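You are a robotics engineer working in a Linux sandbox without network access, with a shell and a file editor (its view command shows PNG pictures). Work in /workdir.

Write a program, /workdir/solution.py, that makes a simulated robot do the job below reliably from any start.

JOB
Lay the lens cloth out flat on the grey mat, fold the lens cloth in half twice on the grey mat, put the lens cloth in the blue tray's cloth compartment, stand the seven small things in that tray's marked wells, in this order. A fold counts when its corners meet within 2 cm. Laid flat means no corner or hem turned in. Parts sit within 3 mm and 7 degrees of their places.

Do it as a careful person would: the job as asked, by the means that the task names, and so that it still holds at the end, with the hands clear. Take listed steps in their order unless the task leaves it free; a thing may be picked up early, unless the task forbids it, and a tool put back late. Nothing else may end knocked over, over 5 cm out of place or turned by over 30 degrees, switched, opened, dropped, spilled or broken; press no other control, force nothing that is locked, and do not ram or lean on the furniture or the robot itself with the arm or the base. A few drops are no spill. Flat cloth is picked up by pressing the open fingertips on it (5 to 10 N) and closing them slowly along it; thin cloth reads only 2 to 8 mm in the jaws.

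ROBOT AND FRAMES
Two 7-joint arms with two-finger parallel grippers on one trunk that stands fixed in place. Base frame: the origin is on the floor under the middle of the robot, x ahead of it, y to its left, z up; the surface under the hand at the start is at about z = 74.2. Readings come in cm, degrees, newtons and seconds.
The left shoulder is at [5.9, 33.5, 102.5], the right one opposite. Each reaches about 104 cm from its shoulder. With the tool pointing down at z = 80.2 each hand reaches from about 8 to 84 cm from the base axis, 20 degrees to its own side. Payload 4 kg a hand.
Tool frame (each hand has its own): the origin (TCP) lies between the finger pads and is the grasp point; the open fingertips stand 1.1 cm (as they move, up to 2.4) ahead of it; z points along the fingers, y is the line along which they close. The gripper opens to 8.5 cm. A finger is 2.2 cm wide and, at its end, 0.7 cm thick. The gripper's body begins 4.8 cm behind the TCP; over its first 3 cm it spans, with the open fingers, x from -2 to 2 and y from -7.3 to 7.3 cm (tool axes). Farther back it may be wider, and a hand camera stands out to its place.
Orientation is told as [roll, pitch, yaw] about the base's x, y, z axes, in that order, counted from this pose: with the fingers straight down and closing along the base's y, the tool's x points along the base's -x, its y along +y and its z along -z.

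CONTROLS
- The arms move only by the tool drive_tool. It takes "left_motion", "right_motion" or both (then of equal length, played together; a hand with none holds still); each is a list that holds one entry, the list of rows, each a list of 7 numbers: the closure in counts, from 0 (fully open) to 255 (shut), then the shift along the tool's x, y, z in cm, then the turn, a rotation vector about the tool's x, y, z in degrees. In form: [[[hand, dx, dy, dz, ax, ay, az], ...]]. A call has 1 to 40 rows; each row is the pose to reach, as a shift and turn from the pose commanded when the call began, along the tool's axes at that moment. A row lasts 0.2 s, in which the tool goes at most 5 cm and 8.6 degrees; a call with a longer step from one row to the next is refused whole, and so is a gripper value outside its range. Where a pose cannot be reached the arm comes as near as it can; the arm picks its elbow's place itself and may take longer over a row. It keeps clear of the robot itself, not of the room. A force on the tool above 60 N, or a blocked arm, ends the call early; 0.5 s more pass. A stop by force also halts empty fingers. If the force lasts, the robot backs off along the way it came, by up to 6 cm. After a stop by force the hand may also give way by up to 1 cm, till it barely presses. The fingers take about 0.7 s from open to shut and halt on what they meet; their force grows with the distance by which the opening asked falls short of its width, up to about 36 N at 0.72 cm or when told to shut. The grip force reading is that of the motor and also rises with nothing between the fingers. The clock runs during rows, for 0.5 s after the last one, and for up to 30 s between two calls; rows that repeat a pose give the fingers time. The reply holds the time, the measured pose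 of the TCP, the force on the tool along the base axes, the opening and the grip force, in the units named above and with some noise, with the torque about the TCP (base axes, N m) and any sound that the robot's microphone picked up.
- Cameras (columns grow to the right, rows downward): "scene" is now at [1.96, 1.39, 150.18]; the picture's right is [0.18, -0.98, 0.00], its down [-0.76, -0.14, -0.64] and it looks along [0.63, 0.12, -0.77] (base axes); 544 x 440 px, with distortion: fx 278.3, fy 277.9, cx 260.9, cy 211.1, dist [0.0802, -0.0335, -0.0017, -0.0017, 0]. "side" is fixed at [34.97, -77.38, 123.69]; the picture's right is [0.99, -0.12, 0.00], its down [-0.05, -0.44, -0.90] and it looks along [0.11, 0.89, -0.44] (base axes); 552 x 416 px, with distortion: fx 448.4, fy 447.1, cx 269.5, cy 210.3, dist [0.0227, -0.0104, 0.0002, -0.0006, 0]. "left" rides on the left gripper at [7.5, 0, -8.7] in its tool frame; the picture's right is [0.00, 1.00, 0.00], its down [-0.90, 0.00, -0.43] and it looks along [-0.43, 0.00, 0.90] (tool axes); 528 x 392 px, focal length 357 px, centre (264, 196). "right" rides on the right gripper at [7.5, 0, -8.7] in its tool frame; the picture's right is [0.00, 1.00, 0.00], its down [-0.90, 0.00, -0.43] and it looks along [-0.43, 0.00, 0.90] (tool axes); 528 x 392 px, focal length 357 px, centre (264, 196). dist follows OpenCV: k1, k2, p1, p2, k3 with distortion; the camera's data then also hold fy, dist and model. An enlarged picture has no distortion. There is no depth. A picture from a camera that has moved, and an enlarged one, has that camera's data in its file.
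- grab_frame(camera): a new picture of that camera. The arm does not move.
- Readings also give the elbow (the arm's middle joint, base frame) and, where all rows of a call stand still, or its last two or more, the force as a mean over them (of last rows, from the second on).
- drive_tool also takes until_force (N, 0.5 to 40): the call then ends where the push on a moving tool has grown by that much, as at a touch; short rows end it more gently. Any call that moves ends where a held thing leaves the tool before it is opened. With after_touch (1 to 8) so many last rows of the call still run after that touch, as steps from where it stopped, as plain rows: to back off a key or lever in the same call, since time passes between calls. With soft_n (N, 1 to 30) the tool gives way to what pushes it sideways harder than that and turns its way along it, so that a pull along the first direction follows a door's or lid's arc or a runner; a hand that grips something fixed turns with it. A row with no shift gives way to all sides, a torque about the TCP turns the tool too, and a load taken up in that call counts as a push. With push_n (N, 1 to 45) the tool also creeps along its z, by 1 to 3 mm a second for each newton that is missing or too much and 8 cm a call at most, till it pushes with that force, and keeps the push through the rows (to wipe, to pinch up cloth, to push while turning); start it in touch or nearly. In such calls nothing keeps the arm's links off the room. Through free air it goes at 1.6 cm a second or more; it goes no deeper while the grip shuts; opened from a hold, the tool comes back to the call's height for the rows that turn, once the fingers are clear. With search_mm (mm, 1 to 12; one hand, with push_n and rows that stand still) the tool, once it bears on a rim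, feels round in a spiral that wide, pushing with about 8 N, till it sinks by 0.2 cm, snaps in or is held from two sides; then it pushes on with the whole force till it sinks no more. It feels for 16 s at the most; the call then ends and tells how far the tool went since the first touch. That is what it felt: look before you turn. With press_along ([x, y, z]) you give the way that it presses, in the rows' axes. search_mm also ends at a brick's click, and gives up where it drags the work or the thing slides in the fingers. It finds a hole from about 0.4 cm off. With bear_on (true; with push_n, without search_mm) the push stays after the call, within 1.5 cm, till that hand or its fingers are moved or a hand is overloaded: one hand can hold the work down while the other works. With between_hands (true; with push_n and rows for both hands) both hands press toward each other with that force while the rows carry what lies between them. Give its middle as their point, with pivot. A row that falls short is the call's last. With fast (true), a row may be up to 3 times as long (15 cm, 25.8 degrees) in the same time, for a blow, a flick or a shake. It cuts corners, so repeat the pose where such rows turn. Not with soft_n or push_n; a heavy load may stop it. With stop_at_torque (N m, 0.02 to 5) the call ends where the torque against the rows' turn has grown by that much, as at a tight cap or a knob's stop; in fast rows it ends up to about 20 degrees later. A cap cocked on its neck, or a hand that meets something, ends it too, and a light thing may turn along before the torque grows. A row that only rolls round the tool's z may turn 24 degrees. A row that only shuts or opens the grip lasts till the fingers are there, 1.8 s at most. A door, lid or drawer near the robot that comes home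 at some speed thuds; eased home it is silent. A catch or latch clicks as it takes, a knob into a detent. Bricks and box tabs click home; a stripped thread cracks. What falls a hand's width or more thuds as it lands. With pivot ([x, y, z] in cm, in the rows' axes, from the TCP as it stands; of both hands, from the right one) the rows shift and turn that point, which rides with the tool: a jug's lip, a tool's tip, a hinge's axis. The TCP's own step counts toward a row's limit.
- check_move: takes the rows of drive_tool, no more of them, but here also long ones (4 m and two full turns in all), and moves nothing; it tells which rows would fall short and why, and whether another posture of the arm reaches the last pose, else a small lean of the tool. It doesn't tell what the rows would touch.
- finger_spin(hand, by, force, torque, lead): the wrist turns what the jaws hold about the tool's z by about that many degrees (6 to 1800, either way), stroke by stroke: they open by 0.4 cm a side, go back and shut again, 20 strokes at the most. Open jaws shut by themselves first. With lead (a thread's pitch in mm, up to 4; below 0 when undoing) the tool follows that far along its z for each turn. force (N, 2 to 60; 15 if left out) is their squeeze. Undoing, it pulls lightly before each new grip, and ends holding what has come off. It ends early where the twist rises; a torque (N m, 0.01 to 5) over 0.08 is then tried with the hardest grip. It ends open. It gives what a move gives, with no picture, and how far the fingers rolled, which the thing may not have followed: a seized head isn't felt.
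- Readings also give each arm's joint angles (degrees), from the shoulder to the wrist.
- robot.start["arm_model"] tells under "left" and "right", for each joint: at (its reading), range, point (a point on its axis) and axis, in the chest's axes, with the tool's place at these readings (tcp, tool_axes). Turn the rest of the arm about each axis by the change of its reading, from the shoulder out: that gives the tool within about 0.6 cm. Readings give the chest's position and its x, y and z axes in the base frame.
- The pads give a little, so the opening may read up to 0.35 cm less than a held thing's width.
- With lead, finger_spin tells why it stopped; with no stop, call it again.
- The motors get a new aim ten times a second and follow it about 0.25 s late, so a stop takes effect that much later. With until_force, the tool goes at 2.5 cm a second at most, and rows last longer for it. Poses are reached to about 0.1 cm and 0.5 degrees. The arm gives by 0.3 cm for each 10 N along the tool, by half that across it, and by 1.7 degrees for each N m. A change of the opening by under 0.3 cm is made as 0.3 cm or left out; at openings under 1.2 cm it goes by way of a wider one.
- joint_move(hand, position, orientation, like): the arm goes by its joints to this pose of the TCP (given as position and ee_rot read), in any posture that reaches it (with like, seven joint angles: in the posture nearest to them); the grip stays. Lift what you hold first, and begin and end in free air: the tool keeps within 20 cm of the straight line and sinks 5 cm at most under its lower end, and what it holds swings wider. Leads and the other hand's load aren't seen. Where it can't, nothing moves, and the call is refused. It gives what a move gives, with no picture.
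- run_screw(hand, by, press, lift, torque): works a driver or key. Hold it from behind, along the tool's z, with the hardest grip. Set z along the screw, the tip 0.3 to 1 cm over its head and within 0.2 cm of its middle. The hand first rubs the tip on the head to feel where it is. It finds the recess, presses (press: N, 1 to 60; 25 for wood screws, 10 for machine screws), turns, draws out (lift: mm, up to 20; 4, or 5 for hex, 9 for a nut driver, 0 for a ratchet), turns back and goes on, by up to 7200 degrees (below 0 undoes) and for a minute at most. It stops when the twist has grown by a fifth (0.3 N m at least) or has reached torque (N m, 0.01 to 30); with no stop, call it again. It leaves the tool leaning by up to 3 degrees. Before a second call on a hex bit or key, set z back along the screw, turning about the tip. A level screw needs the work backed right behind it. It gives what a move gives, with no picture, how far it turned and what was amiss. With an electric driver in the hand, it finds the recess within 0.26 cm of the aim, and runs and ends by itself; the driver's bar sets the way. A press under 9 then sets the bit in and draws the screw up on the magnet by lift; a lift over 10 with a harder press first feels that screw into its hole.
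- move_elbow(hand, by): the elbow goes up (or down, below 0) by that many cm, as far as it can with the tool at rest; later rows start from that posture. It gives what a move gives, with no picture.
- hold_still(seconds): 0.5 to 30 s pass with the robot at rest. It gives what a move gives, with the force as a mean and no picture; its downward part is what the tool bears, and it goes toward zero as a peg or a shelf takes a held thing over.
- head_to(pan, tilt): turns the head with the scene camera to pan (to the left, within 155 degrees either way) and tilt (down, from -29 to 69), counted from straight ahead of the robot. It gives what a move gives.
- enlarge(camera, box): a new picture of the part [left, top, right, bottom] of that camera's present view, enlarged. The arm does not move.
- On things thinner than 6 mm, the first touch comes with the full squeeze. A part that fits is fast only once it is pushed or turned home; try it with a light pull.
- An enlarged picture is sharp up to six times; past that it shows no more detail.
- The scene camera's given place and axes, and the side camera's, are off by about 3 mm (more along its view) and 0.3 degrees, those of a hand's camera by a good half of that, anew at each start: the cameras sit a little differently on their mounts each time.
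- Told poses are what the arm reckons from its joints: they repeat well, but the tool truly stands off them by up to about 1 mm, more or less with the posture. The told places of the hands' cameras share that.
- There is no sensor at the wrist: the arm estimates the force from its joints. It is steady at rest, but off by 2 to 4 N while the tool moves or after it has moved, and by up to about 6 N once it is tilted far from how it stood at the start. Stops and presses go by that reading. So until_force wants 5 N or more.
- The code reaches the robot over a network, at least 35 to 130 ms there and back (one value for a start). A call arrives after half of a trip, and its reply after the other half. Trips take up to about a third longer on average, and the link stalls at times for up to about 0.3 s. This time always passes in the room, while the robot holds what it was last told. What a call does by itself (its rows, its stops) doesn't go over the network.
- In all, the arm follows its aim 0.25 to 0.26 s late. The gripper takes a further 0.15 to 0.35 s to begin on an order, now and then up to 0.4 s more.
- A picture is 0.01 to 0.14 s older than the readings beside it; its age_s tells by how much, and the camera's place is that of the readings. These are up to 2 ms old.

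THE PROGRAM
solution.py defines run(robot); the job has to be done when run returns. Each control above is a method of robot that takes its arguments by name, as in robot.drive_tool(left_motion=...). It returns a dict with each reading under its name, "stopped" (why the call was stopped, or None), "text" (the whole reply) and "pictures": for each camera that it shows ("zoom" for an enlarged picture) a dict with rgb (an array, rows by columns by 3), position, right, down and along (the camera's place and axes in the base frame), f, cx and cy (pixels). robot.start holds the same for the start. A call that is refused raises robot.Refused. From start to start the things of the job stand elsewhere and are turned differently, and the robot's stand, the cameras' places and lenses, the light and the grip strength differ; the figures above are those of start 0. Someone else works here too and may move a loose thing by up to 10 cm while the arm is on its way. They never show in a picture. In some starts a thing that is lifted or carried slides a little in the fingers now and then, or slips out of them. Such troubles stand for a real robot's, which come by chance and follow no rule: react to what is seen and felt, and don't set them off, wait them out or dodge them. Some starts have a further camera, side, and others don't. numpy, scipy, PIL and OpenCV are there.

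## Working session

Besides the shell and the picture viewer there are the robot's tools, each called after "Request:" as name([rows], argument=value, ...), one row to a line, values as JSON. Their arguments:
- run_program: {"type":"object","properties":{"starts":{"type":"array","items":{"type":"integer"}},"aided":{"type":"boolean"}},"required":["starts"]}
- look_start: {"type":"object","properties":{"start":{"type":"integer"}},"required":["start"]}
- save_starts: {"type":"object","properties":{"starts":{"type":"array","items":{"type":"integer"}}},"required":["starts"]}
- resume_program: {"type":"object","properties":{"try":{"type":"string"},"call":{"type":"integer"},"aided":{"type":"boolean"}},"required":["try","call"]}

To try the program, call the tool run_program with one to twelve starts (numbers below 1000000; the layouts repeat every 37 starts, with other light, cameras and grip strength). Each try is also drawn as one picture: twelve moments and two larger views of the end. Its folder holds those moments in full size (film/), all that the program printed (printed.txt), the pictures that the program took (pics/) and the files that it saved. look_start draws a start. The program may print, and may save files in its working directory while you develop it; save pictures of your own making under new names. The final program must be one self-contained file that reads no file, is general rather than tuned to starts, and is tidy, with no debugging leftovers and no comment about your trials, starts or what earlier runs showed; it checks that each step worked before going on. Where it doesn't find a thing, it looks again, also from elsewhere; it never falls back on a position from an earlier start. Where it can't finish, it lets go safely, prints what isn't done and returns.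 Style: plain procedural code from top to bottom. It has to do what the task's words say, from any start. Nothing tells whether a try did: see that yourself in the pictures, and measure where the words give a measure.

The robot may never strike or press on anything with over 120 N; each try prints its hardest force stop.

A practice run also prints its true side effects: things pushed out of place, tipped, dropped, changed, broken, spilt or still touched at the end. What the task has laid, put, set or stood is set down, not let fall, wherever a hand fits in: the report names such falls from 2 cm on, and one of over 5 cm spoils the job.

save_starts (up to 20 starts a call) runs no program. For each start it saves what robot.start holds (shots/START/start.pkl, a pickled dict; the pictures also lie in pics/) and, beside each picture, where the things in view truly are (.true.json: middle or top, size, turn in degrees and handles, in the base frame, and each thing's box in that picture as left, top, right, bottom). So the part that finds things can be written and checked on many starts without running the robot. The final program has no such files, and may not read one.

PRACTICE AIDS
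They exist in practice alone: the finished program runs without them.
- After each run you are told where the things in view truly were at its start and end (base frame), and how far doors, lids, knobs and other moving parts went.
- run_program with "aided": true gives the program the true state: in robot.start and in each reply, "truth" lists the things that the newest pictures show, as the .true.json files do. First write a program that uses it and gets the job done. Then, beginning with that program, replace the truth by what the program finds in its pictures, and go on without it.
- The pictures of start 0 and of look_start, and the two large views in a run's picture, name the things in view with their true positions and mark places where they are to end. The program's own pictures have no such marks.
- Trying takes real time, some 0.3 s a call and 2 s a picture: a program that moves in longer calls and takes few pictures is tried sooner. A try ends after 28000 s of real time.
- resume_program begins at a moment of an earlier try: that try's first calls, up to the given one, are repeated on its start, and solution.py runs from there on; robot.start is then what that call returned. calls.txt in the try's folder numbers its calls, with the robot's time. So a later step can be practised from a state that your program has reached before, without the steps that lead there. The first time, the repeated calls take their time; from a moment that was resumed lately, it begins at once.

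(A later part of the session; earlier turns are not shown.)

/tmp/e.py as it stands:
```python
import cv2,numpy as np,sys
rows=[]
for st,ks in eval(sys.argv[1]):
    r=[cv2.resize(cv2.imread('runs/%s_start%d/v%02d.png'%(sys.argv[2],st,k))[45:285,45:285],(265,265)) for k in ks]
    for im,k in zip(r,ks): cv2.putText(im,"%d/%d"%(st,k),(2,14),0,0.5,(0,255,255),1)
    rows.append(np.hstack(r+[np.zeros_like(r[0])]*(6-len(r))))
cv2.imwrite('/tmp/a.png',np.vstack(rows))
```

```bash
cd /workdir; cat dev/cloth.py
```

```text
# ---------------------------------------------------------------- the cloth: seeing it

def cloth_in(pic, grid):
    """The cloth from above: a mask, its points, its outline and its share of the open size; None if unseen."""
    mask = ndimage.binary_fill_holes(largest(sample(pic, pinkness(pic), grid) > 0.5))
    if mask.sum() * CELL ** 2 < 30:
        return None
    edge, points = contour_of(mask)[:, 0], grid[mask][:, :2]
    inner = ndimage.binary_erosion(mask, iterations=2).astype(np.float32)
    light = np.log(sample(pic, pic["tone"].sum(-1), grid) + 0.02)
    light = cv2.GaussianBlur(light * inner, (0, 0), 1.5) / (cv2.GaussianBlur(inner, (0, 0), 1.5) + 1e-6)
    relief = 100 * np.maximum(np.hypot(*np.gradient(light)) / CELL * inner - 0.05, 0)
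    return dict(pic=pic, mask=mask, grid=grid, points=points, outline=grid[edge[:, 1], edge[:, 0], :2],
                relief=relief[mask], middle=points.mean(0), share=len(points) * CELL ** 2 / CLOTH_SIDE ** 2)


def contour_of(mask):
    return max(cv2.findContours(mask.astype(np.uint8), cv2.RETR_EXTERNAL, cv2.CHAIN_APPROX_NONE)[0], key=len)


def see_cloth():
    """Clears the view and looks for the cloth from the head."""
    park()
    grid = level_grid(on_bench(5, 0), 65, MAT_TOP, 0.5)
    for aim in ((0, 8), (0, 40), (0, -30), (30, 0)):
        turn_head(on_bench(*aim))
        mask = largest(sample(S["scene"], pinkness(S["scene"]), grid) > 0.5)
        if mask.sum() > 200:
            low, high = grid[mask].min(0) - 3, grid[mask].max(0) + 3
            pic = zoom("scene", S["scene"], [vec(x, y, MAT_TOP) for x in (low[0], high[0]) for y in (low[1], high[1])])
            return cloth_in(pic, level_grid((low + high) / 2, max(high - low) / 2 + 1, MAT_TOP + 0.2, CELL))
    return None


def cloth_tips(cloth):
    """Tips of the outline: their place, the direction into the cloth, their angle and how creased they look."""
    outline, points, tips = cloth["outline"], cloth["points"], []
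    near = [points[np.linalg.norm(points - p, axis=1) < 4.5] for p in outline]
    angles = np.array([len(n) for n in near]) * CELL ** 2 / (math.pi * 4.5 ** 2) * 360
    for k in np.argsort(angles):
        if angles[k] < 140 and all(norm(outline[k] - t["p"]) > 6 for t in tips):
            creased = cloth["relief"][np.linalg.norm(points - outline[k], axis=1) < 8].mean()
            tips.append(dict(p=outline[k], inward=unit(near[k].mean(0) - outline[k]), angle=angles[k], creased=creased))
    return tips


def frame_round(cloth):
    """The corners of the least rectangle round the cloth, keyed by their signs along the bench's x and y."""
    corners = cv2.boxPoints(cv2.minAreaRect(cloth["outline"].astype(np.float32))).astype(float)
    local = from_bench(corners)
    local -= local.mean(0)
    first = np.argmax(local.sum(1))
    order = np.argsort([(heading(q) - heading(local[first]) + 1) % 360 for q in local])
    return dict(zip(((1, 1), (-1, 1), (-1, -1), (1, -1)), corners[order]))


def corner_gaps(cloth):
    """How far the outline stays from each corner of its frame; a corner that is sharp is granted a little."""
    frame, gaps = frame_round(cloth), {}
    for (x, y), corner in frame.items():
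        apart = np.linalg.norm(cloth["outline"] - corner, axis=1)
        near = cloth["outline"][apart < apart.min() + 6] @ np.c_[unit(corner - frame[-x, y]), unit(corner - frame[x, -y])]
        gaps[x, y] = max(apart.min() - 0.35 * (near.max(0).sum() - near.sum(1).max() < 1.35), 0)
    return gaps


def frame_size(cloth):
    c = frame_round(cloth)
    return vec(norm(c[1, 1] - c[-1, 1]), norm(c[1, 1] - c[1, -1]))


def side_middle(frame, side):
    return np.mean([c for k, c in frame.items() if np.dot(k, side) > 0], axis=0)


def side_flaws(cloth, side):
    """How creased the cloth looks along one side, and how much is missing at that side's corners."""
    frame = frame_round(cloth)
    middle = side_middle(frame, side)
    strip = (middle - cloth["points"]) @ unit(middle - cloth["middle"]) < 6
    return cloth["relief"][strip].mean() + sum(gap for k, gap in corner_gaps(cloth).items() if np.dot(k, side) > 0)


def is_flat(cloth):
    return cloth["share"] > 0.945 and min(frame_size(cloth)) > 29.1 and max(corner_gaps(cloth).values()) < 1.3


# ---------------------------------------------------------------- the cloth: handling it

def press_height(opening, lean):
    """The TCP's height when the fingertips rest on the cloth."""
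    a = math.radians(norm(lean))
    return MAT_TOP + 0.13 + tip_ahead(opening) * math.cos(a) + 1.0 * math.sin(a)


def corner_pose(spot, lean, opening):
    """The TCP's place when the lower corners of the leaning fingertips touch the cloth at spot."""
    a = math.radians(norm(lean))
    return vec(spot + (1.05 * math.cos(a) - tip_ahead(opening) * math.sin(a)) * unit(lean), press_height(opening, lean))


def plan_pinch(hand, xy, closing, partner=None, turn=0.0, aside=0.0):
    """A pose to pinch at xy, closing near the given heading, with the wrist tilted aside from the partner hand."""
    p, plans = vec(xy, 76.5), []
    for off in (0, 15, -15, 30, -30, 45, -45, 60, -60, 75, -75, 90):
        for flip in (0, 180):
            yaw = wrist_yaw(hand, p, closing + off - 90 + flip)
            wanted = aside and aside * toward(yaw) @ unit(partner - xy)
            leans = [a * toward(yaw) for a in sorted(range(-40, 41, 2), key=lambda a: abs(a - wanted))]
            lean = next((a for a in leans if not overreach(hand, p + 2 * UP, a)), None)
            if lean is None or abs(swing(hand, p, yaw)) > WRIST_SWING:
                continue
            cost = abs(off) + 1.5 * norm(lean - wanted * toward(yaw)) + aside + max(abs(swing(hand, p, yaw + turn)) - 135, 0)
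            cost += 200 * max(1 - gripper_gap(p, tool_axes(yaw, lean), PINCH_OPENING, obstacles()), 0)
            cost += 100 * max(-21.3 - from_bench(xy)[0], 0)
            if partner is not None and toward(yaw) @ unit(partner - xy) < -0.3:
                cost += 30 + 10 * max(27 - norm(partner - xy), 0)
            plans.append(dict(xy=xy, yaw=yaw, lean=lean, cost=cost))
    return min(plans, key=lambda plan: plan["cost"], default=dict(cost=1e4))


def hover(plans, opening):
    """Brings the hands from above to just over their planned places."""
    move({h: [dict(p=vec(pos(h)[:2], max(pos(h)[2], 92))),
              dict(p=vec(plan["xy"], 92), yaw=plan["yaw"], lean=plan["lean"], opening=opening)]
          for h, plan in plans.items()})
    move({h: [dict(p=vec(plan["xy"], 78.5), lean=plan["lean"])] for h, plan in plans.items()}, rest=1)


def pinch(plans, opening=PINCH_OPENING):
    """Presses the open fingertips on the cloth, shuts them and lifts a little; tells which hands hold it."""
    hover(plans, opening)
    move({h: [dict(p=vec(plan["xy"], press_height(opening, plan["lean"]) + 0.1), step=1)] for h, plan in plans.items()})
    play({h: [(pos(h), axes(h), g) for g in (opening,) * 4 + (0,)] for h in plans}, push_n=8)
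    move({h: [dict(p=pos(h) + 3 * UP, step=1.5)] for h in plans}, rest=2)
    return holding(plans)


def holding(hands):
    return [h for h in hands if width(h) > 0.06]


def let_go(hands):
    """Lowers the hands to the mat, opens them and lifts them clear."""
    move({h: [dict(p=vec(pos(h)[:2], 77.5), step=2)] for h in hands})
    move({h: [dict(opening=4)] for h in hands}, rest=3)
    move({h: [dict(p=pos(h) + 10 * UP, step=3)] for h in hands})


def easy_yaw(hand, p, yaw):
    """The nearest yaw that the wrist can keep at p."""
    turned = swing(hand, p, yaw)
    return yaw - turned + np.clip(turned, -WRIST_SWING, WRIST_SWING)


def lay(ends, way, path):
    """Lays the hanging cloth down along way; path holds (distance short of each hand's end, height) pairs."""
    def stop(h, back, z):
        p = vec(ends[h] - back * way, z)
        return dict(p=p, step=2.5, lean=(0, 0), yaw=easy_yaw(h, p, attitude(h)[0]))

    move({h: [stop(h, *path[0])] for h in ends}, rest=3)
    move({h: [stop(h, *point) for point in path[1:]] for h in ends})
    let_go(ends)


def lay_with_one(hand):
    """Lifts the cloth right off the bench with one hand and draws it out slantwise over the mat."""
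    here = from_bench(pos(hand))
    stops = [vec(on_bench(here[0] + 2, here[1] - 4 * np.sign(here[1])), 88), vec(on_bench(0.7 * here[0], 0), 106)]
    go(hand, *[dict(p=p, step=3, lean=(0, 0), yaw=easy_yaw(hand, p, attitude(hand)[0])) for p in stops])
    way = toward(S["yaw"] + 50)
    lay({hand: S["mat"] + 17 * way}, way, ((42, 118), (40, 110), (31, 99), (19, 88), (8, 80), (0, 77.5)))
    return -way


def lay_with_two(plans, turn, way, end):
    """Lifts the cloth by two pinches, swings them square to the bench, stretches it and lays it down."""
    middle, line = (pos("left") + pos("right"))[:2] / 2, (pos("left") - pos("right"))[:2]
    span, across = norm(line) - 1, toward(S["yaw"] + 90)
    routes = {h: [] for h in HANDS}
    for t in np.linspace(0, 1, 6):
        for h in HANDS:
            xy = middle + t * (S["mat"] - middle) + SIDE[h] * span / 2 * toward(heading(line) + t * turn)
            p = vec(xy, 97 + 11 * min(2 * t, 1))
            routes[h].append(dict(p=p, step=3, lean=(0, 0), yaw=easy_yaw(h, p, plans[h]["yaw"] + t * turn)))
    move(routes, rest=2)
    if len(holding(HANDS)) == 2:
        move({h: [dict(p=vec(S["mat"] + SIDE[h] * min(span + 12, 35) / 2 * across, 108), step=0.5)] for h in HANDS},
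             until_force=5)
        span = norm(pos("left") - pos("right")) - 0.6
    ends = {h: on_bench(way * end, SIDE[h] * min(span, 32) / 2) for h in HANDS}
    lay(ends, way * toward(S["yaw"]), ((38, 105), (36, 100), (27, 92), (16, 84), (7, 79), (0, 77.5)))
    return -way * toward(S["yaw"])


def plan_press(hand, xy, partner, shift):
    """A pose to press shut fingertips on the cloth at xy and to draw them along by shift."""
    places = [vec(xy, 76.7), vec(xy + shift, 76.7)]

    def cost(yaw):
        gap = min(gripper_gap(p, tool_axes(yaw, lean_to_reach(hand, p)), 0, obstacles()) for p in places)
        turned = max(abs(swing(hand, p, yaw)) for p in places)
        return abs(wrap(yaw - heading(partner - xy))) + 200 * max(1 - gap, 0) + 9 * max(turned - 150, 0)

    yaw = min((wrist_yaw(hand, places[0], heading(partner - xy) + off) for off in range(-90, 91, 30)), key=cost)
    lean = max((lean_to_reach(hand, p + 2 * UP) for p in places), key=norm)
    return dict(xy=xy - 2.4 * np.radians(lean), yaw=yaw, lean=lean, shift=shift, cost=cost(yaw) + 2 * norm(lean))


def drag(spots, shifts):
    """Presses both hands' shut fingertips on the cloth and draws it along the mat."""
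    options = [{h: plan_press(h, spots[k], spots[1 - k], shifts[k]) for k, h in enumerate(pair)}
               for pair in (HANDS, HANDS[::-1])]
    plans = min(options, key=lambda plans: sum(p["cost"] for p in plans.values()) + 30 * max(21 - arms_apart(plans), 0))
    hover(plans, 0)
    for h in HANDS:
        go(h, dict(p=pos(h) - 4 * UP, step=0.5), until_force=5)
    move({h: [dict(p=pos(h) - 0.1 * UP), dict(p=pos(h) + vec(plan["shift"], -0.1), step=1)] for h, plan in plans.items()})
    move({h: [dict(p=pos(h) + 10 * UP)] for h in HANDS})


def slide(hand, p, shift, speed):
    """Sets the hand down at p from just above it, draws it along by shift and lifts it a little."""
    end = p + vec(shift, 0)
    go(hand, dict(p=p + 0.6 * UP, step=1), dict(p=p, step=0.3), dict(p=p), dict(p=end, step=speed), dict(p=end),
       dict(p=end + 2 * UP, step=1))


def stroke(hand, xy, shift, z):
    """Draws the shut fingertips from xy by shift, at the height z."""
    plan = plan_press(hand, xy, xy + toward(bearing(hand, xy) - 90 * SIDE[hand]), shift)
    p = vec(plan["xy"], z + np.abs(tool_axes(plan["yaw"], plan["lean"])[2]) @ (1.0, 0.65, tip_ahead(0)))
    rise(hand, 88)
    go(hand, dict(p=vec(p[:2], 88), yaw=plan["yaw"], lean=plan["lean"], opening=0), dict(p=p + 2 * UP, step=3), rest=1)
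    slide(hand, p, shift, 0.6)
    rise(hand, 88)


def drag_side(cloth, side, least):
    """Draws one side (a sign along the bench's x or y) outward to its place on the mat, and by least at any rate."""
    frame = frame_round(cloth)
    keys = [k for k in frame if np.dot(k, side) > 0]
    spots = [spot_inside(cloth, frame[k], 1.2) for k in keys]
    out = np.mean([from_bench(frame[k]) @ side for k in keys])
    reach = min(max(CLOTH_SIDE / 2, out + least), MAT_HALF + (2 if side[0] else 0.5))
    goals = [on_bench(*(reach * vec(side) + (CLOTH_SIDE / 2 + 0.2) * (vec(k) - side))) for k in keys]
    shifts = [goal - frame[k] for k, goal in zip(keys, goals)]
    line = unit(spots[0] - spots[1])
    sideways = (shifts[0] + shifts[1]) / 2 @ line
    drag(spots, [s - (sideways - np.clip(sideways, -0.3 * least, 0.3 * least)) * line for s in shifts])


def spot_inside(cloth, corner, margin):
    """The point nearest to corner that lies that far inside the outline, and not at the table's edge."""
    inner = cloth["grid"][ndimage.distance_transform_edt(cloth["mask"]) * CELL > margin][:, :2]
    return inner[np.argmin(np.linalg.norm(inner - corner, axis=1) + 99 * (from_bench(inner)[:, 0] < -20.5))]


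# ---------------------------------------------------------------- the cloth: laying it out flat

def times_held(held, xy):
    """In how many rounds on end the part of the cloth at xy was pinched; held lists places and counts."""
    return max([times for place, times in held if norm(place - xy) < 9], default=0)


def plan_two(cloth, trailing, attempt, held):
    """The best two tips to take, one of them on the side that trailed: the ends of a hem if one shows."""
    pairs, options = list(itertools.permutations(cloth_tips(cloth), 2)), []
    last = (cloth["outline"] @ trailing).max()
    widest = max(pairs, key=lambda pair: norm(pair[0]["p"] - pair[1]["p"]), default=())
    diagonal = [t["p"] for t in widest if norm(widest[0]["p"] - widest[1]["p"]) > 34]
    for a, b in pairs:
        line = a["p"] - b["p"]
        length, turn = norm(line), wrap(S["yaw"] + 90 - heading(line))
        behind = sorted(last - t["p"] @ trailing for t in (a, b))
        if length < 20 or abs(turn) > 105 or behind[0] > (5 if cloth["share"] < 0.6 else 40):
            continue
        body = left_of(unit(line)) * np.sign((cloth["middle"] - a["p"]) @ left_of(line))
        hem = ((cloth["outline"] - a["p"]) @ body).min() > (-5 if diagonal else -3.3) and length < 33.5
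        grips = {}
        for h, tip in (("left", a), ("right", b)):
            xy = tip["p"] + (3.1, 3.7, 2.7)[attempt % 3] * tip["inward"]
            closing = heading(body) + (0, 0, 90)[attempt % 3] + (0 if hem else 45)
            apex = all(norm(tip["p"] - p) > 9 for p in diagonal) if diagonal else last - tip["p"] @ trailing < 5
            if hem and apex and (0.36 if diagonal else 0.42) < cloth["share"] < 0.58 and tip["angle"] > 68 and length > 23.5:
                xy, closing = xy + 5 * tip["inward"], heading(tip["inward"]) + 90
            elif hem and cloth["share"] > 0.6 and (length < 27.5 or tip["creased"] > 4):
                xy = xy + 2 * body
            grips[h] = (xy, closing)
        for aside in (0, 20):
            plans = {h: plan_pinch(h, *grips[h], grips[OTHER[h]][0], turn, aside) for h in HANDS}
            cost = sum(plan["cost"] for plan in plans.values()) / 8
            if cost < 30 and arms_apart(plans) > 16.5 and norm(grips["left"][0] - grips["right"][0]) > 14:
                cost += sum(t["angle"] / 25 + min(t["creased"], 12) / 2 for t in (a, b)) + abs(turn) / 20
                cost += sum(6 * max(times_held(held, t["p"]) - 1, 0) for t in (a, b))
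                cost += behind[0] / 2 + behind[1] / 4 + (1.5 * abs(length - 30) - 25 if hem else abs(length - 33))
                way = -1 if hem and toward(heading(body) + turn) @ toward(S["yaw"]) > 0 else 1
                end = 17 if hem else np.clip(60 - norm(S["mat"]), 4, 12)
                options.append(dict(plans=plans, turn=turn, way=way, end=end, cost=cost))
                break
    return min(options, key=lambda option: option["cost"], default=None)


def plan_one(cloth, pull, attempt):
    """A hand and a pinch near the end of the cloth that lies farthest along pull."""
    options = []
    for tip in cloth_tips(cloth):
        for inset in (3.2, 4.5, 6.5):
            xy = tip["p"] + (inset + attempt % 3 * 0.6) * tip["inward"]
            for h in S["hands"]:
                plan = plan_pinch(h, xy, heading(tip["inward"]) + (45, -45, 90)[attempt % 3])
                cost = plan["cost"] / 8 + inset - (tip["p"] - cloth["middle"]) @ pull + tip["angle"] / 20
                options.append((cost + norm(xy - SHOULDER[h][:2]) / 10, h, plan))
    return min(options, key=lambda option: option[0])[1:]


def is_in_place(cloth):
    frame = frame_round(cloth)
    turn = wrap(heading(frame[1, 1] - frame[-1, 1]) - S["yaw"])
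    return abs(turn) < 6 and abs(from_bench(np.array(list(frame.values())))).max() < MAT_HALF - 0.8


def best_drag(cloth, tried, ahead):
    """The side to draw outward, and how far: away from what is tucked in, or to bring a flat cloth into place."""
    short, off, options = CLOTH_SIDE - 0.3 - frame_size(cloth), from_bench(cloth["middle"]), []
    for side in ((1, 0), (-1, 0), (0, 1), (0, -1)):
        missing, flaws = max(np.abs(side) @ short, 0), side_flaws(cloth, -vec(side))
        if is_flat(cloth):
            options.append((-off @ side, side, 1.0))
        elif side not in tried and (missing > 0.5 or max(corner_gaps(cloth).values()) > 1.3 and flaws > 2.5):
            if missing < 2 or flaws > 2.5 or side[0] * ahead > 0 or side[1]:
                options.append((2 * missing + min(flaws, 6) / 2 + 2 * side[0] * ahead, side, 2 * missing + 3))
    return max(options)[1:] if options else None


def smooth_out(cloth, trailing):
    """Draws a nearly open cloth along the mat, which rolls out what is tucked under it; stops when that gains nothing."""
    tried, idle, ahead = [], 0, trailing @ toward(S["yaw"])
    for _ in range(9):
        before, pull = cloth["share"], best_drag(cloth, tried, ahead)
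        if not pull or (is_in_place(cloth) if is_flat(cloth) else idle >= 2):
            break
        drag_side(cloth, vec(pull[0]), pull[1])
        cloth, ahead = see_cloth(), ahead * (not pull[0][0])
        if cloth is None or cloth["share"] < 0.68:
            break
        tried, idle = ([pull[0]], 0) if cloth["share"] > before + 0.015 else (tried + [pull[0]], idle + 1)
    return cloth


def lay_flat():
    """Works the cloth open until it lies flat and square on the mat; gives its last view, or None."""
    best, attempt, missed, held, trailing = 0.0, 0, False, [], toward(S["yaw"] + 155)
    for turn in range(24):
        cloth = see_cloth()
        if cloth and cloth["share"] > 0.68 and max(frame_size(cloth)) < 33 and not missed:
            cloth = smooth_out(cloth, trailing)
        if cloth is None or is_flat(cloth) and is_in_place(cloth):
            return cloth
        attempt, best = (0, cloth["share"]) if cloth["share"] > best + 0.02 else (attempt + 1, best)
        aside = from_bench(cloth["middle"])[1]
        two = abs(aside) < 15 and (turn or cloth["share"] > 0.33) and plan_two(cloth, trailing, attempt, held)
        pull = unit(S["mat"] - cloth["middle"]) if aside > 15 else toward(S["yaw"] + 135) if aside < -15 else trailing
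        plans = two["plans"] if two else dict([plan_one(cloth, pull, attempt)])
        missed = len(pinch(plans)) < len(plans)
        if missed:
            let_go(plans)
        else:
            trailing = lay_with_two(plans, two["turn"], two["way"], two["end"]) if two else lay_with_one(*plans)
        held = [(pos(h)[:2], times_held(held, plan["xy"]) + 1) for h, plan in plans.items()]
    return None
```

```bash
cd /workdir; cat dev/fold_old.py | sed -n 1,137p; for e in 20 22 24 27 30; do echo "--- e$e"; cat dev/e$e.py; done
```

```text
# ---------------------------------------------------------------- the cloth: folding it

def fold_once(cloth):
    """Lifts the cloth by the middles of its side hems and lays it down doubled, with the fold nearest."""
    frame = frame_round(cloth)
    across = unit(side_middle(frame, (0, 1)) - side_middle(frame, (0, -1)))
    spots = {h: side_middle(frame, (0, SIDE[h])) - 2 * SIDE[h] * across for h in HANDS}
    plans = {h: plan_pinch(h, spots[h], heading(across) + 90, spots[OTHER[h]]) for h in HANDS}
    if len(pinch(plans)) < 2:
        let_go(HANDS)
        return False
    move({h: [dict(p=vec(spots[h], 91), step=2)] for h in HANDS})
    spine = np.clip(36 - norm(S["mat"]), -16, -7)
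    ends = {h: on_bench(spine + 2.5, SIDE[h] * norm(spots[h] - spots[OTHER[h]]) / 2) for h in HANDS}
    lay(ends, -toward(S["yaw"]), ((19.5, 91), (17, 87.7), (11, 82.7), (6, 78.7), (0, 77.3)))
    return True


def outline_beyond(cloth, spot, out):
    """The outline's outermost point on the line through spot along out."""
    near = cloth["outline"][abs((cloth["outline"] - spot) @ left_of(out)) < 1.2]
    return spot + ((near - spot) @ out).max() * out


def see_layers(hand, spot, out, z):
    """Looks down on an open side at spot; gives the place of its outermost edge and how far the top layer is short."""
    go(hand, dict(p=vec(pos(hand)[:2], max(pos(hand)[2], 87))))
    pic = hand_view(hand, vec(spot, z), 22, S["yaw"] - 180)
    depth, along = np.arange(-2.5, 7, 0.05), np.arange(-1.5, 1.51, 0.1)
    light, steps = np.log(pic["tone"][..., 0] + 0.01), []
    for slope in np.arange(-0.4, 0.41, 0.05):
        xy = spot - (depth + slope * along[:, None])[..., None] * out + along[:, None, None] * left_of(out)
        lines = np.dstack([xy, np.full(xy.shape[:2], z)])
        profile = sample(pic, light, lines).mean(0)
        steps.append(np.roll(profile, -2) - np.roll(profile, 2) - (np.roll(profile, -6) - np.roll(profile, 6)) / 4)
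        if abs(slope) < 0.01:
            edge = depth[np.argmax(np.median(sample(pic, pinkness(pic), lines), axis=0) > 0.5)]
    found = depth[(np.max(steps, axis=0) > 0.04) & (depth > edge + 0.3) & (depth < 6.5)]
    return spot - edge * out, found.max() - 0.05 - edge if len(found) else 0.0


def stroke(hand, xy, shift, yaw, opening=0.0, depth=0.1):
    """Sets the fingertips down at xy, that much deeper than their first touch, and draws them along by shift."""
    go(hand, dict(p=vec(pos(hand)[:2], max(pos(hand)[2], 87))),
       dict(p=vec(xy, 87), yaw=wrist_yaw(hand, vec(xy, 80), yaw), lean=(0, 0), opening=opening), dict(p=vec(xy, 78)))
    go(hand, dict(p=pos(hand) - 3 * UP, step=0.5), until_force=5)
    go(hand, dict(p=pos(hand) - depth * UP), dict(p=pos(hand) + vec(shift, -depth), step=0.5), rest=1)
    go(hand, dict(p=pos(hand) + 8 * UP))


def press_and_shut(hand, opening):
    play({hand: [(pos(hand), axes(hand), g) for g in (opening,) * 4 + (0,)]}, push_n=8)


def fold_again(cloth):
    """Lifts the doubled cloth by the middles of its fold and its lower hem and lays it down in four."""
    frame = frame_round(cloth)
    hem = side_middle(frame, (1, 0))
    out = unit(hem - side_middle(frame, (-1, 0)))
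    far = "right" if S["mat"][1] < 0 else "left"
    near = OTHER[far]
    for look in range(3):
        hem, bared = see_layers(far, hem, out, MAT_TOP + 0.2)
        if bared > (1.0 if look else 1.3) or look == 2:
            break
        stroke(far, hem - 5 * out, (bared - 1.5) * out, heading(-out), opening=6)
    spots = {far: hem + 0.25 * out, near: hem - 13.1 * out}
    plan = plan_pinch(far, spots[far], heading(out) - 90, spots[far] - out)
    hover({far: dict(plan, yaw=wrist_yaw(far, spots[far], heading(-out)))}, 6)
    go(far, dict(p=vec(spots[far], press_height(6, plan["lean"]) + 0.15), step=1), rest=1)
    press_and_shut(far, 6)
    go(far, dict(p=vec(spots[far] + out, 80.5), lean=-12 * out, step=1.5))
    go(near, dict(p=vec(spots[near] - 6 * out, 96), yaw=wrist_yaw(near, spots[near], heading(out)), lean=14 * out, opening=5),
       dict(p=vec(spots[near], 79)), dict(p=vec(spots[near], press_height(5, 14 * out) + 0.2), step=1))
    press_and_shut(near, 5)
    spots[far], higher = spots[far] + 0.5 * out, {near: 0, far: 1}
    move({h: [dict(p=vec(spots[h], 81 + higher[h]), step=1.5)] for h in HANDS}, rest=1)
    held = len(holding(HANDS)) == 2
    way = -left_of(out)
    path = ((0, 91.5), (-15, 91.5), (-12, 89.8), (-4, 86), (2, 82), (6, 78.7), (10, 77.4)) if held else ((0, 77.4),)
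    move({h: [dict(p=vec(spots[h] + s * way, z + higher[h] * (z > 78)), step=2) for s, z in path] for h in HANDS})
    move({h: [dict(opening=4)] for h in HANDS}, rest=3)
    move({h: [dict(p=pos(h) + vec((4 if h == far else -4) * out, 10))] for h in HANDS})
    return held


def is_doubled(cloth):
    deep, wide = frame_size(cloth)
    return 14 < deep < 16.6 and 28.5 < wide < 31.5 and cloth["share"] > 0.45


def is_quartered(cloth):
    return 13.5 < min(frame_size(cloth)) and max(frame_size(cloth)) < 17.3 and cloth["share"] > 0.22


def scoop(hand, edge, inward):
    """Pins the folded cloth with one finger while the other sweeps its last fold up against it: all layers are held."""
    opening = 6.8
    xy = edge + (opening / 2 - 0.7) * inward
    yaw = min((wrist_yaw(hand, xy, heading(inward) + turn) for turn in (90, -90)), key=lambda y: abs(swing(hand, xy, y)))
    hover({hand: dict(xy=xy, yaw=yaw, lean=4 * inward)}, opening)
    go(hand, dict(p=vec(xy, MAT_TOP + 0.4 + tip_ahead(opening)), step=1))
    gaps = vec([opening] * 3, np.linspace(opening, 1.5, 11), [1.5] * 3)
    play({hand: [(pos(hand) + vec((opening - g) / 2 * inward, 0), axes(hand), g * (k < 14)) for k, g in enumerate(gaps)]},
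         push_n=8)


def carry_to_tray(cloth):
    """Takes the folded cloth by its last fold and draws it over the tray's wall into the compartment."""
    hand, frame = "right", frame_round(cloth)
    out = unit(side_middle(frame, (0, -1)) - side_middle(frame, (0, 1)))
    scoop(hand, outline_beyond(cloth, side_middle(frame, (0, -1)) + 1.5 * left_of(out), out), -out)
    way = toward(S["tray_yaw"] - 90)
    goal = in_tray(*COMPARTMENT) + 1.3 * left_of(way)
    yaw = attitude(hand)[0] - wrap(attitude(hand)[0] - S["tray_yaw"], 180)
    go(hand, dict(p=vec(pos(hand)[:2] + way, 82), lean=-20 * way, step=1.5), rest=1)
    if not holding([hand]):
        return False
    path = CARRY
    go(hand, *[dict(p=vec(goal + s * way, z), yaw=yaw, lean=-lean * way, step=1.5) for s, z, lean in path])
    go(hand, dict(opening=2.5), rest=3)
    go(hand, dict(p=pos(hand) - 4 * axes(hand)[:, 2], step=1.5), dict(p=pos(hand) + 10 * UP))
    return True


def even_out(cloth, floor):
    """Draws the top layer out until its corner lies on the others."""
    hand, frame = "right", frame_round(cloth)
    out = unit(frame[1, 1] - frame[1, -1])
    spot = outline_beyond(cloth, frame[1, 1] + 3 * left_of(out), out)
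    for look in range(3):
        spot, short = see_layers(hand, spot, out, floor + 1.2)
        if short < 1.7 or look == 2:
            return short
        stroke(hand, spot - (short + 2.5) * out, (short - 0.6) * out, heading(out), depth=0)
--- e20
def run(robot):
    restore(robot,3); h="right"
    c=tc()[:,:2].mean(0); xy=c+vec(-2.0,0)
    for op,f,n in ((6,8,20),(8.4,8,28),(6,20,20),(8.4,20,1),(6,3,20),(4,14,12),(6,14,1)):
        yaw=-180
        go(h,dict(p=vec(xy,max(pos(h)[2],82)),yaw=yaw,lean=(0,0),opening=op),dict(p=vec(xy,78.5)),dict(p=vec(xy,press_height(op,(0,0))+0.15),step=1))
        gs=[op]*5+(list(np.linspace(op,0,n+1)[1:]) if n>1 else [0])+([0]*3 if n>1 else [])
        play({h:[(pos(h),axes(h),g) for g in gs]},push_n=f); st("pinch %s"%((op,f,n),),h)
        go(h,dict(p=pos(h)+3*UP,step=1.5),rest=2); st("  up",h); shot("side" if S["side"] else "scene",vec(xy,77),9,str((op,f,n))); print(tc().tolist())
        go(h,dict(p=vec(xy,76.9),step=1.5))
        play({h:[(vec(xy,76.8+tip_ahead(g)-2.4),axes(h),g) for g in list(np.linspace(0,op,8)[1:])+[op]*3]})
        go(h,dict(p=vec(xy,82)))
    c=see_cloth()
--- e22
import os
def variant():
    m=re.search(r"runs/(\d+)",os.getcwd()); print("cwd",os.getcwd(),os.getpid()); return int(m.group(1)) if m else 0
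def run(robot):
    restore(robot,3); V=variant()%2
    c=tc()[:,:2]; edge=(c[0]+c[3])/2; out=unit(left_of(c[0]-c[3])); spine=edge-14.6*out
    far,near="right","left"; op=6
    yaw={h:wrist_yaw(h,edge,heading(out*SIDE[h])) for h in HANDS}
    lean0=(0*out,-20*out)[V]; inset=(-0.1,1.15)[V]
    p=edge-5.0*out
    go(far,dict(p=vec(p,90),yaw=yaw[far],lean=lean0,opening=op),dict(p=vec(p,77.4)))
    go(far,dict(p=pos(far)-2*UP,step=0.5),until_force=5); st("touch",far)
    go(far,dict(p=pos(far)-0.1*UP),dict(p=pos(far)+vec(-1.8*out,-0.1),step=0.5),rest=1)
    spots={near:spine+2.0*out,far:edge-inset*out}
    go(far,dict(p=pos(far)+2*UP),dict(p=vec(spots[far],78)),dict(p=vec(spots[far],press_height(op,lean0)+0.15),step=1),rest=1); shot(far,vec(edge-1*out,74.3),5,"pushed")
    play({far:[(pos(far),axes(far),g) for g in (op,op,op,op,0)]},push_n=8); st("pinch",far)
    go(far,dict(p=vec(spots[far],81),lean=-12*out,step=1.5),rest=2); st("up",far); shot("side",vec(edge-7*out,77),11,"up4"); shot("scene",vec(edge-7*out,77),11,"up4"); print(tc().tolist())
    go(near,dict(p=vec(spots[near]-6*out,96),yaw=yaw[near],lean=14*out,opening=op),dict(p=vec(spots[near],79)),dict(p=vec(spots[near],press_height(op,14*out)+0.2),step=1))
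    play({near:[(pos(near),axes(near),g) for g in (op,op,op,op,0)]},push_n=8); st("pinch",near)
    move({h:[dict(p=vec(spots[h],81),step=1.5)] for h in HANDS},rest=1); shot("side",vec(edge-7*out,77),11,"both"); print(tc().tolist())
    move({h:[dict(p=vec(spots[h],91),step=1.5)] for h in HANDS},rest=2); shot("side",vec(edge-7*out,82),12,"up"); print(tc().tolist()); st("up",near); st("up",far)
    way=-left_of(out)
    move({h:[dict(p=vec(spots[h]+s*way,z),step=2) for s,z in ((-10,91),(-7.5,87.7),(-1.5,82.7),(3.5,78.7),(9.5,77.4))] for h in HANDS})
    move({h:[dict(opening=4)] for h in HANDS},rest=3)
    move({h:[dict(p=pos(h)+vec(-SIDE[h]*4*out,10))] for h in HANDS})
    c=see_cloth(); shot("side",vec(c["middle"],75),11,"done"); shot("scene",vec(c["middle"],75),11,"done"); print(tc().tolist(),spread())
--- e24
def tips(h,tag): shot(h,pos(h)+1.0*axes(h)[:,2],4.5,tag)
def run(robot):
    restore(robot,3); c=see_cloth()
    h="right"; fr=frame_round(c); edge=side_middle(fr,(0,-1)); inward=unit(side_middle(fr,(0,1))-edge)
    near=c["outline"][abs((c["outline"]-edge)@left_of(inward))<1.2]; edge=edge+((near-edge)@inward).min()*inward
    op=7.0; out=0.6
    xy=edge+(op/2-out)*inward; lean=3.5*inward
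    yaw=min((wrist_yaw(h,vec(xy,77),heading(inward)+s) for s in (90,-90)),key=lambda y:abs(swing(h,vec(xy,77),y)))
    go(h,dict(p=vec(xy,90),yaw=yaw,lean=lean,opening=op),dict(p=vec(xy,77.3)))
    go(h,dict(p=pos(h)-2*UP,step=0.4),until_force=5); st("touch",h); tips(h,"touch")
    p=pos(h)-0.1*UP
    go(h,dict(p=p),dict(p=p+vec(1.8*inward,0),step=0.5),rest=1); st("slide",h); tips(h,"slide 1.8"); print(tc().tolist())
    go(h,dict(p=p+vec(3.6*inward,0),step=0.5),rest=1); st("slide",h); tips(h,"slide 3.6"); shot("side",vec(edge,76),9,"rolled"); print(tc().tolist())
    p=pos(h); base=p[:2]-op/2*inward; R=tool_axes(yaw)
    play({h:[(vec(base+g/2*inward,MAT_TOP+0.9+tip_ahead(g)),R,g) for g in list(np.linspace(op,1.5,9))]+[(vec(base+0.7*inward,MAT_TOP+0.9+2.4),R,0)]*5}); st("shut",h); tips(h,"shut"); print(tc().tolist())
    go(h,dict(p=pos(h)+vec(1*inward,6),step=1.5),dict(p=pos(h)+vec(2*inward,14),step=1.5),rest=2); shot("side",pos(h)-6*UP,11,"hang"); shot("scene",pos(h)-6*UP,11,"hang"); print(tc().tolist(),spread()); st("hang",h)
    T=on_bench(-6.7,-32); w=-toward(S["yaw"]+90); y=attitude(h)[0]; y-=wrap(y-S["yaw"],180)
    go(h,*[dict(p=vec(T+s*w,z),yaw=y,lean=-a*w,step=2) for s,z,a in ((-20,92,0),(-15,89,10),(-7,85.5,25),(0,82,40),(7.2,78.3,45))])
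    shot("scene",vec(T,76),13,"in"); print(tc().tolist(),spread())
    go(h,dict(opening=2.5),rest=3); go(h,dict(p=pos(h)-4*axes(h)[:,2],step=1.5),dict(p=pos(h)+10*UP)); park(h)
    shot("scene",vec(T,76),13,"end"); shot("side",vec(T,76),13,"end"); print(tc().tolist(),spread())
--- e27
def look(tag,xy):
    h="right"
    for k,turn in enumerate((0,90)):
        p=hand_view(h,vec(xy,75),26,S["yaw"]-180+turn)
        dump("%s%d"%(tag,k),({k:v for k,v in p.items() if k!="tone"},tc()))
        shot(h,vec(xy,75),9,tag)
def run(robot):
    restore(robot,3); h="right"; T=on_bench(-6.7,-32)
    go(h,dict(p=vec(T,95)))
    look("a",T+vec(2,2)); c=tc(); print(c.tolist())
    p=c[2,:2]+vec(-3,-2.5); d=vec(0,2.6)
    go(h,dict(p=vec(p,84),opening=0,yaw=wrist_yaw(h,vec(p,80),-90)),dict(p=vec(p,78.2)),rest=1)
    go(h,dict(p=pos(h)-3*UP,step=0.5),until_force=5); st("touch",h)
    go(h,dict(p=pos(h)-0.0*UP),dict(p=pos(h)+vec(d,0),step=0.7),rest=1); st("drag",h)
    go(h,dict(p=pos(h)+10*UP)); look("b",T+vec(2,2)); print(tc().tolist(),spread())
    park(h); shot("scene",vec(T,76),13,"end"); shot("side",vec(T,76),13,"end"); print(tc().tolist(),spread())
--- e30
def tamp(h,start,shift):
    go(h,dict(p=vec(start,84),opening=0,yaw=wrist_yaw(h,vec(start,80),heading(shift)+90)),dict(p=vec(start,77.3)),rest=1)
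    go(h,dict(p=pos(h)-2*UP,step=0.4),until_force=5); st("touch",h)
    go(h,dict(p=pos(h)+0.05*UP),dict(p=pos(h)+vec(shift,0.05),step=0.5),rest=2); st("push",h); shot(h,pos(h)-2*UP,5,"pushed"); print(tc().tolist(),spread())
    go(h,dict(p=pos(h)+vec(-0.7*unit(shift),0),step=0.5),dict(p=pos(h)+vec(-0.7*unit(shift),8)),rest=2); shot(h,pos(h)-10*UP,7,"after"); print(tc().tolist(),spread())
def run(robot):
    restore(robot,3); h="right"; print(tc().tolist(),spread())
    go(h,dict(p=vec(50,0,95)))
    tamp(h,vec(50.3,-0.8),vec(0,-2.7))
    tamp(h,vec(50.3,-1.0),vec(0,-3.7))
    tamp(h,vec(53.8,-5.5),vec(-2.2,0))
    park(h); shot("scene",vec(45,-10,76),11,"end"); shot("side",vec(45,-10,76),11,"end")
```

```bash
cd /workdir; for d in runs/06[7-9]_* runs/07[0-4]_* runs/08[0-8]_*; do grep -hE "OPENING|SQUARED|hems|shut|FOLD2" $d/log.txt 2>/dev/null | awk -v d=$(basename $d) '/OPENING/{o=$2} /SQUARED/{sq=$0; h=""} /hems/{h=$0} /shut/{s=$0} /FOLD2/{print d, o, h, s, "=>", $0; s=""}' | sed -E 's/#[0-9]+ t=[0-9]+ rt=[0-9]+ //; s/, \[-?[0-9.]+, -?[0-9.]+\]//g; s/ +/ /g' | sed -E "s/\[ ?-?[0-9.]+ +-?[0-9.]+ ?\] \[\[/[[/" | cut -c1-230; done
```

```text
067_start40 hems [[-13.27, -2.53]] [1.29 1.32] strength 55.35505 shut [[0.0, 0.0, 74.3], [0.8, -0.3, 74.4], [-0.5, 23.2, 74.3], [1.4, 23.1, 74.4]] P 0.85 1.9 XY 23.54 top 78.5 => #48 t=339 rt=270 FOLD2 True [15.9 14.8] [-12.2 7.5]
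068_start40 hems [[-13.32, -2.22]] [1.17 1.71] strength 52.36814 shut [[0.0,0.0,0.0],[0.2,-0.2,0.0],[-0.1,23.3,0.0],[3.0,24.8,0.0]] P 0.28 3.44 XY 25.16 top 77.6 => #76 t=366 rt=324 FOLD2 True [16.9 15. ] [-12.9 7.1] [[0.0,0.0,0.1
069_start371 hems [[-13.85, -4.05]] [1.17 1.32] strength 24.359554 shut [[0.0,0.0,0.3],[0.6,0.0,1.1],[-2.3,22.8,0.4],[-0.9,22.9,0.4]] P 0.6 1.4 XY 22.98 top 77.7 => #302 t=612 rt=1687 FOLD2 True [16.3 15.3] [-13.6 7.4] [[0.0,0.0,0
069_start372 hems [[-13.34, -4.64]] [1.05 1.5 ] strength 43.248795 shut [[0.0,0.0,0.0],[0.2,-0.4,0.0],[-0.5,23.2,0.0],[1.3,22.9,0.3]] P 0.45 1.82 XY 23.61 top 78.5 => #173 t=300 rt=808 FOLD2 True [17.1 15.4] [-11.4 7.1] [[0.0,0.0,
069_start373 hems [[-13.74, -2.58]] [1.41 1.02] strength 42.26347 shut [[0.0,0.0,0.3],[0.8,0.5,1.1],[2.1,23.2,0.9],[2.6,22.6,0.7]] P 0.94 0.78 XY 23.3 top 77.4 => #212 t=448 rt=1489 FOLD2 True [16.2 14.9] [-12.4 7.2] [[0.0,0.0,0.0
069_start374 hems [[-8.32, -1.9]] [1.14 1.41] strength 32.352463 shut [[0.0,0.0,0.4],[0.1,0.3,0.5],[1.4,25.0,0.4],[1.2,23.5,0.2]] P 0.32 1.53 XY 25.05 top 77.3 => #223 t=472 rt=1421 FOLD2 True [16.7 16.1] [-6.9 8.8] [[0.0,0.0,0.0]
069_start376 hems [[-14.85, -1.13]] [1.11 1.53] strength 16.444817 shut [[0.0,0.0,0.3],[0.3,-0.2,0.3],[-0.7,22.9,0.2],[0.2,21.1,0.2]] P 0.36 2.01 XY 23.12 top 77.6 => #224 t=417 rt=1217 FOLD2 False [17.9 15.5] [-14.1 7. ] [[0.0,0.
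069_start380 hems [[-14.9, -2.12]] [1.14 0.96] strength 28.645544 shut [[0.0,0.0,0.0],[0.2,0.3,0.1],[-0.5,23.8,0.0],[1.0,23.7,0.3]] P 0.36 1.5 XY 23.81 top 77.3 => #236 t=477 rt=1250 FOLD2 True [15.5 15.2] [-16.4 7.2] [[0.0,0.0,0.
069_start382 hems [[-13.48, -2.45]] [1.2 1.44] strength 58.142902 shut [[0.0,0.0,0.4],[0.1,-0.2,0.5],[0.3,23.5,0.0],[0.9,23.4,0.6]] P 0.22 0.61 XY 23.7 top 78.1 => #266 t=544 rt=1523 FOLD2 True [15.6 15.2] [-12.1 7.5] [[0.0,0.0,0.
069_start383 hems [[-13.08, -0.1]] [1.2 1.23] strength 45.555527 shut [[0.0,0.0,0.0],[-0.2,0.3,0.0],[1.9,23.3,0.0],[2.7,22.5,0.1]] P 0.36 1.13 XY 23.39 top 78.0 => #286 t=596 rt=1752 FOLD2 True [16.6 14.7] [-10. 5.7] [[0.0,0.0,0.0
070_start40 hems right [1.17 1.56] shut [[0.0,0.0,0.0],[0.2,-0.3,0.0],[0.0,23.3,0.0],[1.5,23.2,0.1]] P 0.4 1.5 XY 23.6 3D 23.6 top 78.2 => #53 t=351 rt=209 FOLD2 [16. 14.8] [-12.5 7.3] [[0.0,0.0,0.0],[-0.1,-0.1,0.0],[-0.6,0.2,0.1]
071_start384 hems left [0.96 1.47] shut [[0.0,0.0,0.2],[0.2,0.3,0.2],[0.4,23.4,0.0],[0.5,23.2,0.1]] P 0.4 0.2 XY 23.4 3D 23.4 top 77.1 => #177 t=376 rt=1083 FOLD2 [14.9 15. ] [-7.9 7.2] [[0.0,0.0,0.0],[-0.4,-0.7,0.0],[-0.4,0.3,0.2
071_start385 hems right [1.2 1.08] shut [[0.0,0.0,0.0],[0.6,-0.0,0.0],[-0.5,23.6,0.4],[-0.0,23.5,0.4]] P 0.6 0.5 XY 23.6 3D 23.6 top 78.3 => #131 t=270 rt=752 FOLD2 [15.3 16.2] [-12.2 7.1] [[0.0,0.0,0.0],[0.6,-0.5,0.0],[-2.3,0.4,0
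071_start386 hems right [1.14 1.02] shut [[0.0,0.0,0.0],[0.5,0.2,0.3],[-0.2,23.4,0.3],[0.0,23.4,0.3]] P 0.5 0.2 XY 23.4 3D 23.4 top 77.3 => #235 t=487 rt=1330 FOLD2 [15.9 15.3] [-3. 7.3] [[0.0,0.0,0.2],[0.8,-0.4,0.0],[-0.5,0.2,0.8
071_start387 hems right [1.14 1.29] shut [[0.0,0.0,0.0],[0.3,-0.1,0.1],[-0.0,23.5,0.6],[1.2,23.1,0.7]] P 0.3 1.3 XY 23.6 3D 23.6 top 77.5 => #352 t=792 rt=2301 FOLD2 [15.6 14.8] [-2.4 7.2] [[0.0,0.0,0.1],[-0.5,-0.6,0.0],[-1.4,0.4,
071_start389 hems right [1.29 1.17] shut [[0.0,0.0,0.0],[0.5,0.4,0.1],[-1.1,23.8,0.0],[-0.9,24.0,0.5]] P 0.6 0.3 XY 24.0 3D 24.0 top 77.6 => #167 t=367 rt=1123 FOLD2 [16.1 15.8] [-3. 7.8] [[0.0,0.0,0.0],[0.5,-0.5,-0.1],[-1.6,0.4,0
071_start391 hems right [1.14 1.41] shut [[0.0,0.0,0.0],[0.2,-0.1,0.1],[-1.0,23.2,0.5],[-0.1,23.5,0.1]] P 0.2 0.9 XY 23.6 3D 23.6 top 77.3 => #266 t=585 rt=1570 FOLD2 [15.4 14.6] [-8.5 7. ] [[0.0,0.0,0.6],[0.0,-0.5,0.0],[-0.3,0.4,
071_start392 hems left [0.99 0.96] shut [[0.0,0.0,0.1],[0.3,0.3,0.1],[-1.0,23.8,0.0],[-0.4,24.0,0.7]] P 0.4 0.6 XY 24.0 3D 24.0 top 77.2 => #290 t=623 rt=1768 FOLD2 [16. 16.] [-1.2 7.7] [[0.0,0.0,0.0],[-0.6,-0.7,0.0],[-2.0,1.1,0.0
071_start393 hems right [1.35 1.2 ] shut [[0.0,0.0,0.1],[0.2,0.1,0.1],[-0.6,23.5,0.1],[0.8,23.5,0.1]] P 0.2 1.4 XY 23.5 3D 23.5 top 76.7 => #161 t=338 rt=935 FOLD2 [15.6 14.8] [-7.8 7.5] [[0.0,0.0,0.0],[1.3,-0.3,0.0],[-0.2,0.1,0.0
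071_start393 hems right [1.05 1.29] shut [[0.0,0.0,0.0],[0.2,0.3,0.2],[-1.1,23.2,0.2],[-0.9,23.2,0.2]] P 0.4 0.2 XY 23.2 3D 23.2 top 77.3 => #342 t=718 rt=1937 FOLD2 [14.8 15.2] [-8.9 6.7] [[0.0,0.0,0.0],[2.1,-1.3,0.0],[0.2,1.0,0.
071_start394 hems right [1.05 1.08] shut [[0.0,0.0,0.3],[0.6,0.0,0.2],[-0.4,23.3,0.0],[1.4,24.0,0.0]] P 0.6 1.9 XY 24.0 3D 24.0 top 78.1 => #168 t=380 rt=984 FOLD2 [15.6 15.6] [-13.4 7.1] [[0.0,0.0,0.0],[1.8,-0.9,0.0],[-2.7,0.3,0.
071_start394 hems right [1.14 1.05] shut [[0.0,0.0,0.0],[-0.0,0.5,0.9],[0.4,23.7,0.0],[0.5,23.7,0.3]] P 0.5 0.1 XY 23.7 3D 23.7 top 77.1 => #367 t=832 rt=2158 FOLD2 [15.4 14.2] [-14.1 7.2] [[0.0,0.0,0.5],[-0.2,-1.0,0.0],[0.2,0.3,0
086_start385 hems [1.38 1.05] shut {'right': (0.28, 22), 'left': (0.32, 18)} => FOLD2 [17.4 16.5] [[0.0,0.0,0.3],[-0.5,-1.6,0.0],[2.8,3.1,0.4],[2.0,2.0,0.4]] P 1.7 1.4 XY 5.7 3D 5.8 top 76.6
087_start385 hems [1.26 1.56] shut {'right': (0.68, 22), 'left': (0.84, 18)} => FOLD2 [16.7 16.1] [[0.0,0.0,0.3],[-2.6,-2.6,0.0],[-3.8,-3.7,0.7],[-1.3,-1.5,0.0]] P 3.7 3.3 XY 5.3 3D 5.3 top 76.3
088_start445 4.9 hems [1.08 1.98] shut {'right': (0.29, 22), 'left': (0.21, 18)} => FOLD2 [17. 14.7] [[0.0,0.0,0.0],[5.0,-0.5,0.3],[1.7,0.7,0.0],[2.2,2.3,0.4]] P 5.0 1.7 XY 5.0 3D 5.0 top 77.9
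088_start446 6.6 hems [1.29 0.99] shut {'right': (0.3, 22), 'left': (0.27, 18)} => FOLD2 [16.2 16. ] [[0.0,0.0,0.0],[0.3,-1.3,-0.1],[-1.9,0.2,0.0],[-0.8,0.4,0.5]] P 1.3 1.1 XY 2.7 3D 2.7 top 78.0
088_start447 6.6 hems [1.05 0.99] shut {'right': (0.17, 22), 'left': (0.23, 18)} => FOLD2 [17.1 17.4] [[0.0,0.0,0.0],[-5.3,-3.2,0.2],[0.1,0.0,0.0],[-4.5,-2.1,0.0]] P 6.2 5.1 XY 6.3 3D 6.3 top 77.1
088_start447 4.9 hems [1.2 1.29] shut {'right': (0.75, 22), 'left': (0.29, 18)} => FOLD2 [15.8 15.5] [[0.0,0.0,0.0],[0.9,-2.7,0.0],[-1.1,0.3,0.0],[-0.6,1.0,0.0]] P 2.8 0.9 XY 4.0 3D 4.0 top 77.4
088_start448 6.6 hems [1.11 1.41] shut {'right': (0.4, 22), 'left': (0.32, 18)} => FOLD2 [16. 16.1] [[0.0,0.0,0.0],[1.3,1.0,0.1],[-3.6,-0.9,0.0],[-2.8,-1.2,0.2]] P 1.6 0.9 XY 5.3 3D 5.3 top 77.3
088_start452 6.6 hems [0.99 1.29] shut {'right': (0.48, 22), 'left': (0.57, 18)} => FOLD2 [15.8 15.2] [[0.0,0.0,0.5],[0.8,-0.7,0.0],[-1.0,0.5,0.5],[0.6,0.7,1.3]] P 1.1 1.6 XY 2.2 3D 2.2 top 77.0
088_start453 4.9 hems [1.35 1.02] shut {'left': (0.2, 22), 'right': (0.2, 18)} => FOLD2 [16.1 17.6] [[0.0,0.0,0.0],[-0.2,-1.7,0.0],[-0.8,2.9,0.0],[-1.4,0.4,0.2]] P 1.7 2.6 XY 4.6 3D 4.6 top 78.0
088_start453 6.6 hems [1.32 1.32] shut {'left': (0.4, 22), 'right': (0.24, 18)} => FOLD2 [15.1 15.2] [[0.0,0.0,0.7],[-0.1,-1.4,0.2],[-0.2,-0.5,1.3],[0.9,-0.5,1.6]] P 1.4 1.1 XY 1.4 3D 1.9 top 76.9
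088_start456 4.9 hems [1.23 1.11] shut {'right': (0.25, 22), 'left': (0.29, 18)} => FOLD2 [16.8 15.9] [[0.0,0.0,0.7],[-0.8,-2.2,0.0],[2.0,-0.2,1.2],[0.6,0.4,0.9]] P 2.3 1.5 XY 3.4 3D 3.6 top 76.6
088_start458 4.9 hems [1.23 1.32] shut {'left': (0.56, 22), 'right': (0.49, 18)} => FOLD2 [15.8 16. ] [[0.0,0.0,0.0],[0.4,-0.9,0.0],[-1.5,-1.4,0.3],[-1.4,-3.6,1.3]] P 1.0 2.2 XY 3.9 3D 4.1 top 76.7
088_start461 6.6 hems [1.14 1.08] shut {'right': (0.36, 22), 'left': (0.21, 18)} => FOLD2 [16.4 14.6] [[0.0,0.0,0.0],[0.9,-0.2,0.0],[-0.5,1.0,0.1],[-0.0,0.4,0.3]] P 0.9 0.8 XY 1.8 3D 1.8 top 77.8
088_start475 4.9 hems [1.11 0.99] shut {'right': (0.33, 22), 'left': (0.15, 18)} => FOLD2 [15.5 15.1] [[0.0,0.0,0.5],[1.1,-0.5,0.0],[-0.3,0.4,0.7],[0.1,0.1,0.7]] P 1.2 0.5 XY 1.7 3D 1.8 top 76.6
088_start478 6.6 hems [1.11 1.14] shut {'right': (0.36, 22), 'left': (0.2, 18)} => FOLD2 [16. 15.4] [[0.0,0.0,0.0],[1.0,-0.2,0.0],[-0.2,0.5,0.8],[0.8,-0.2,0.7]] P 1.0 1.2 XY 1.4 3D 1.6 top 77.4
```

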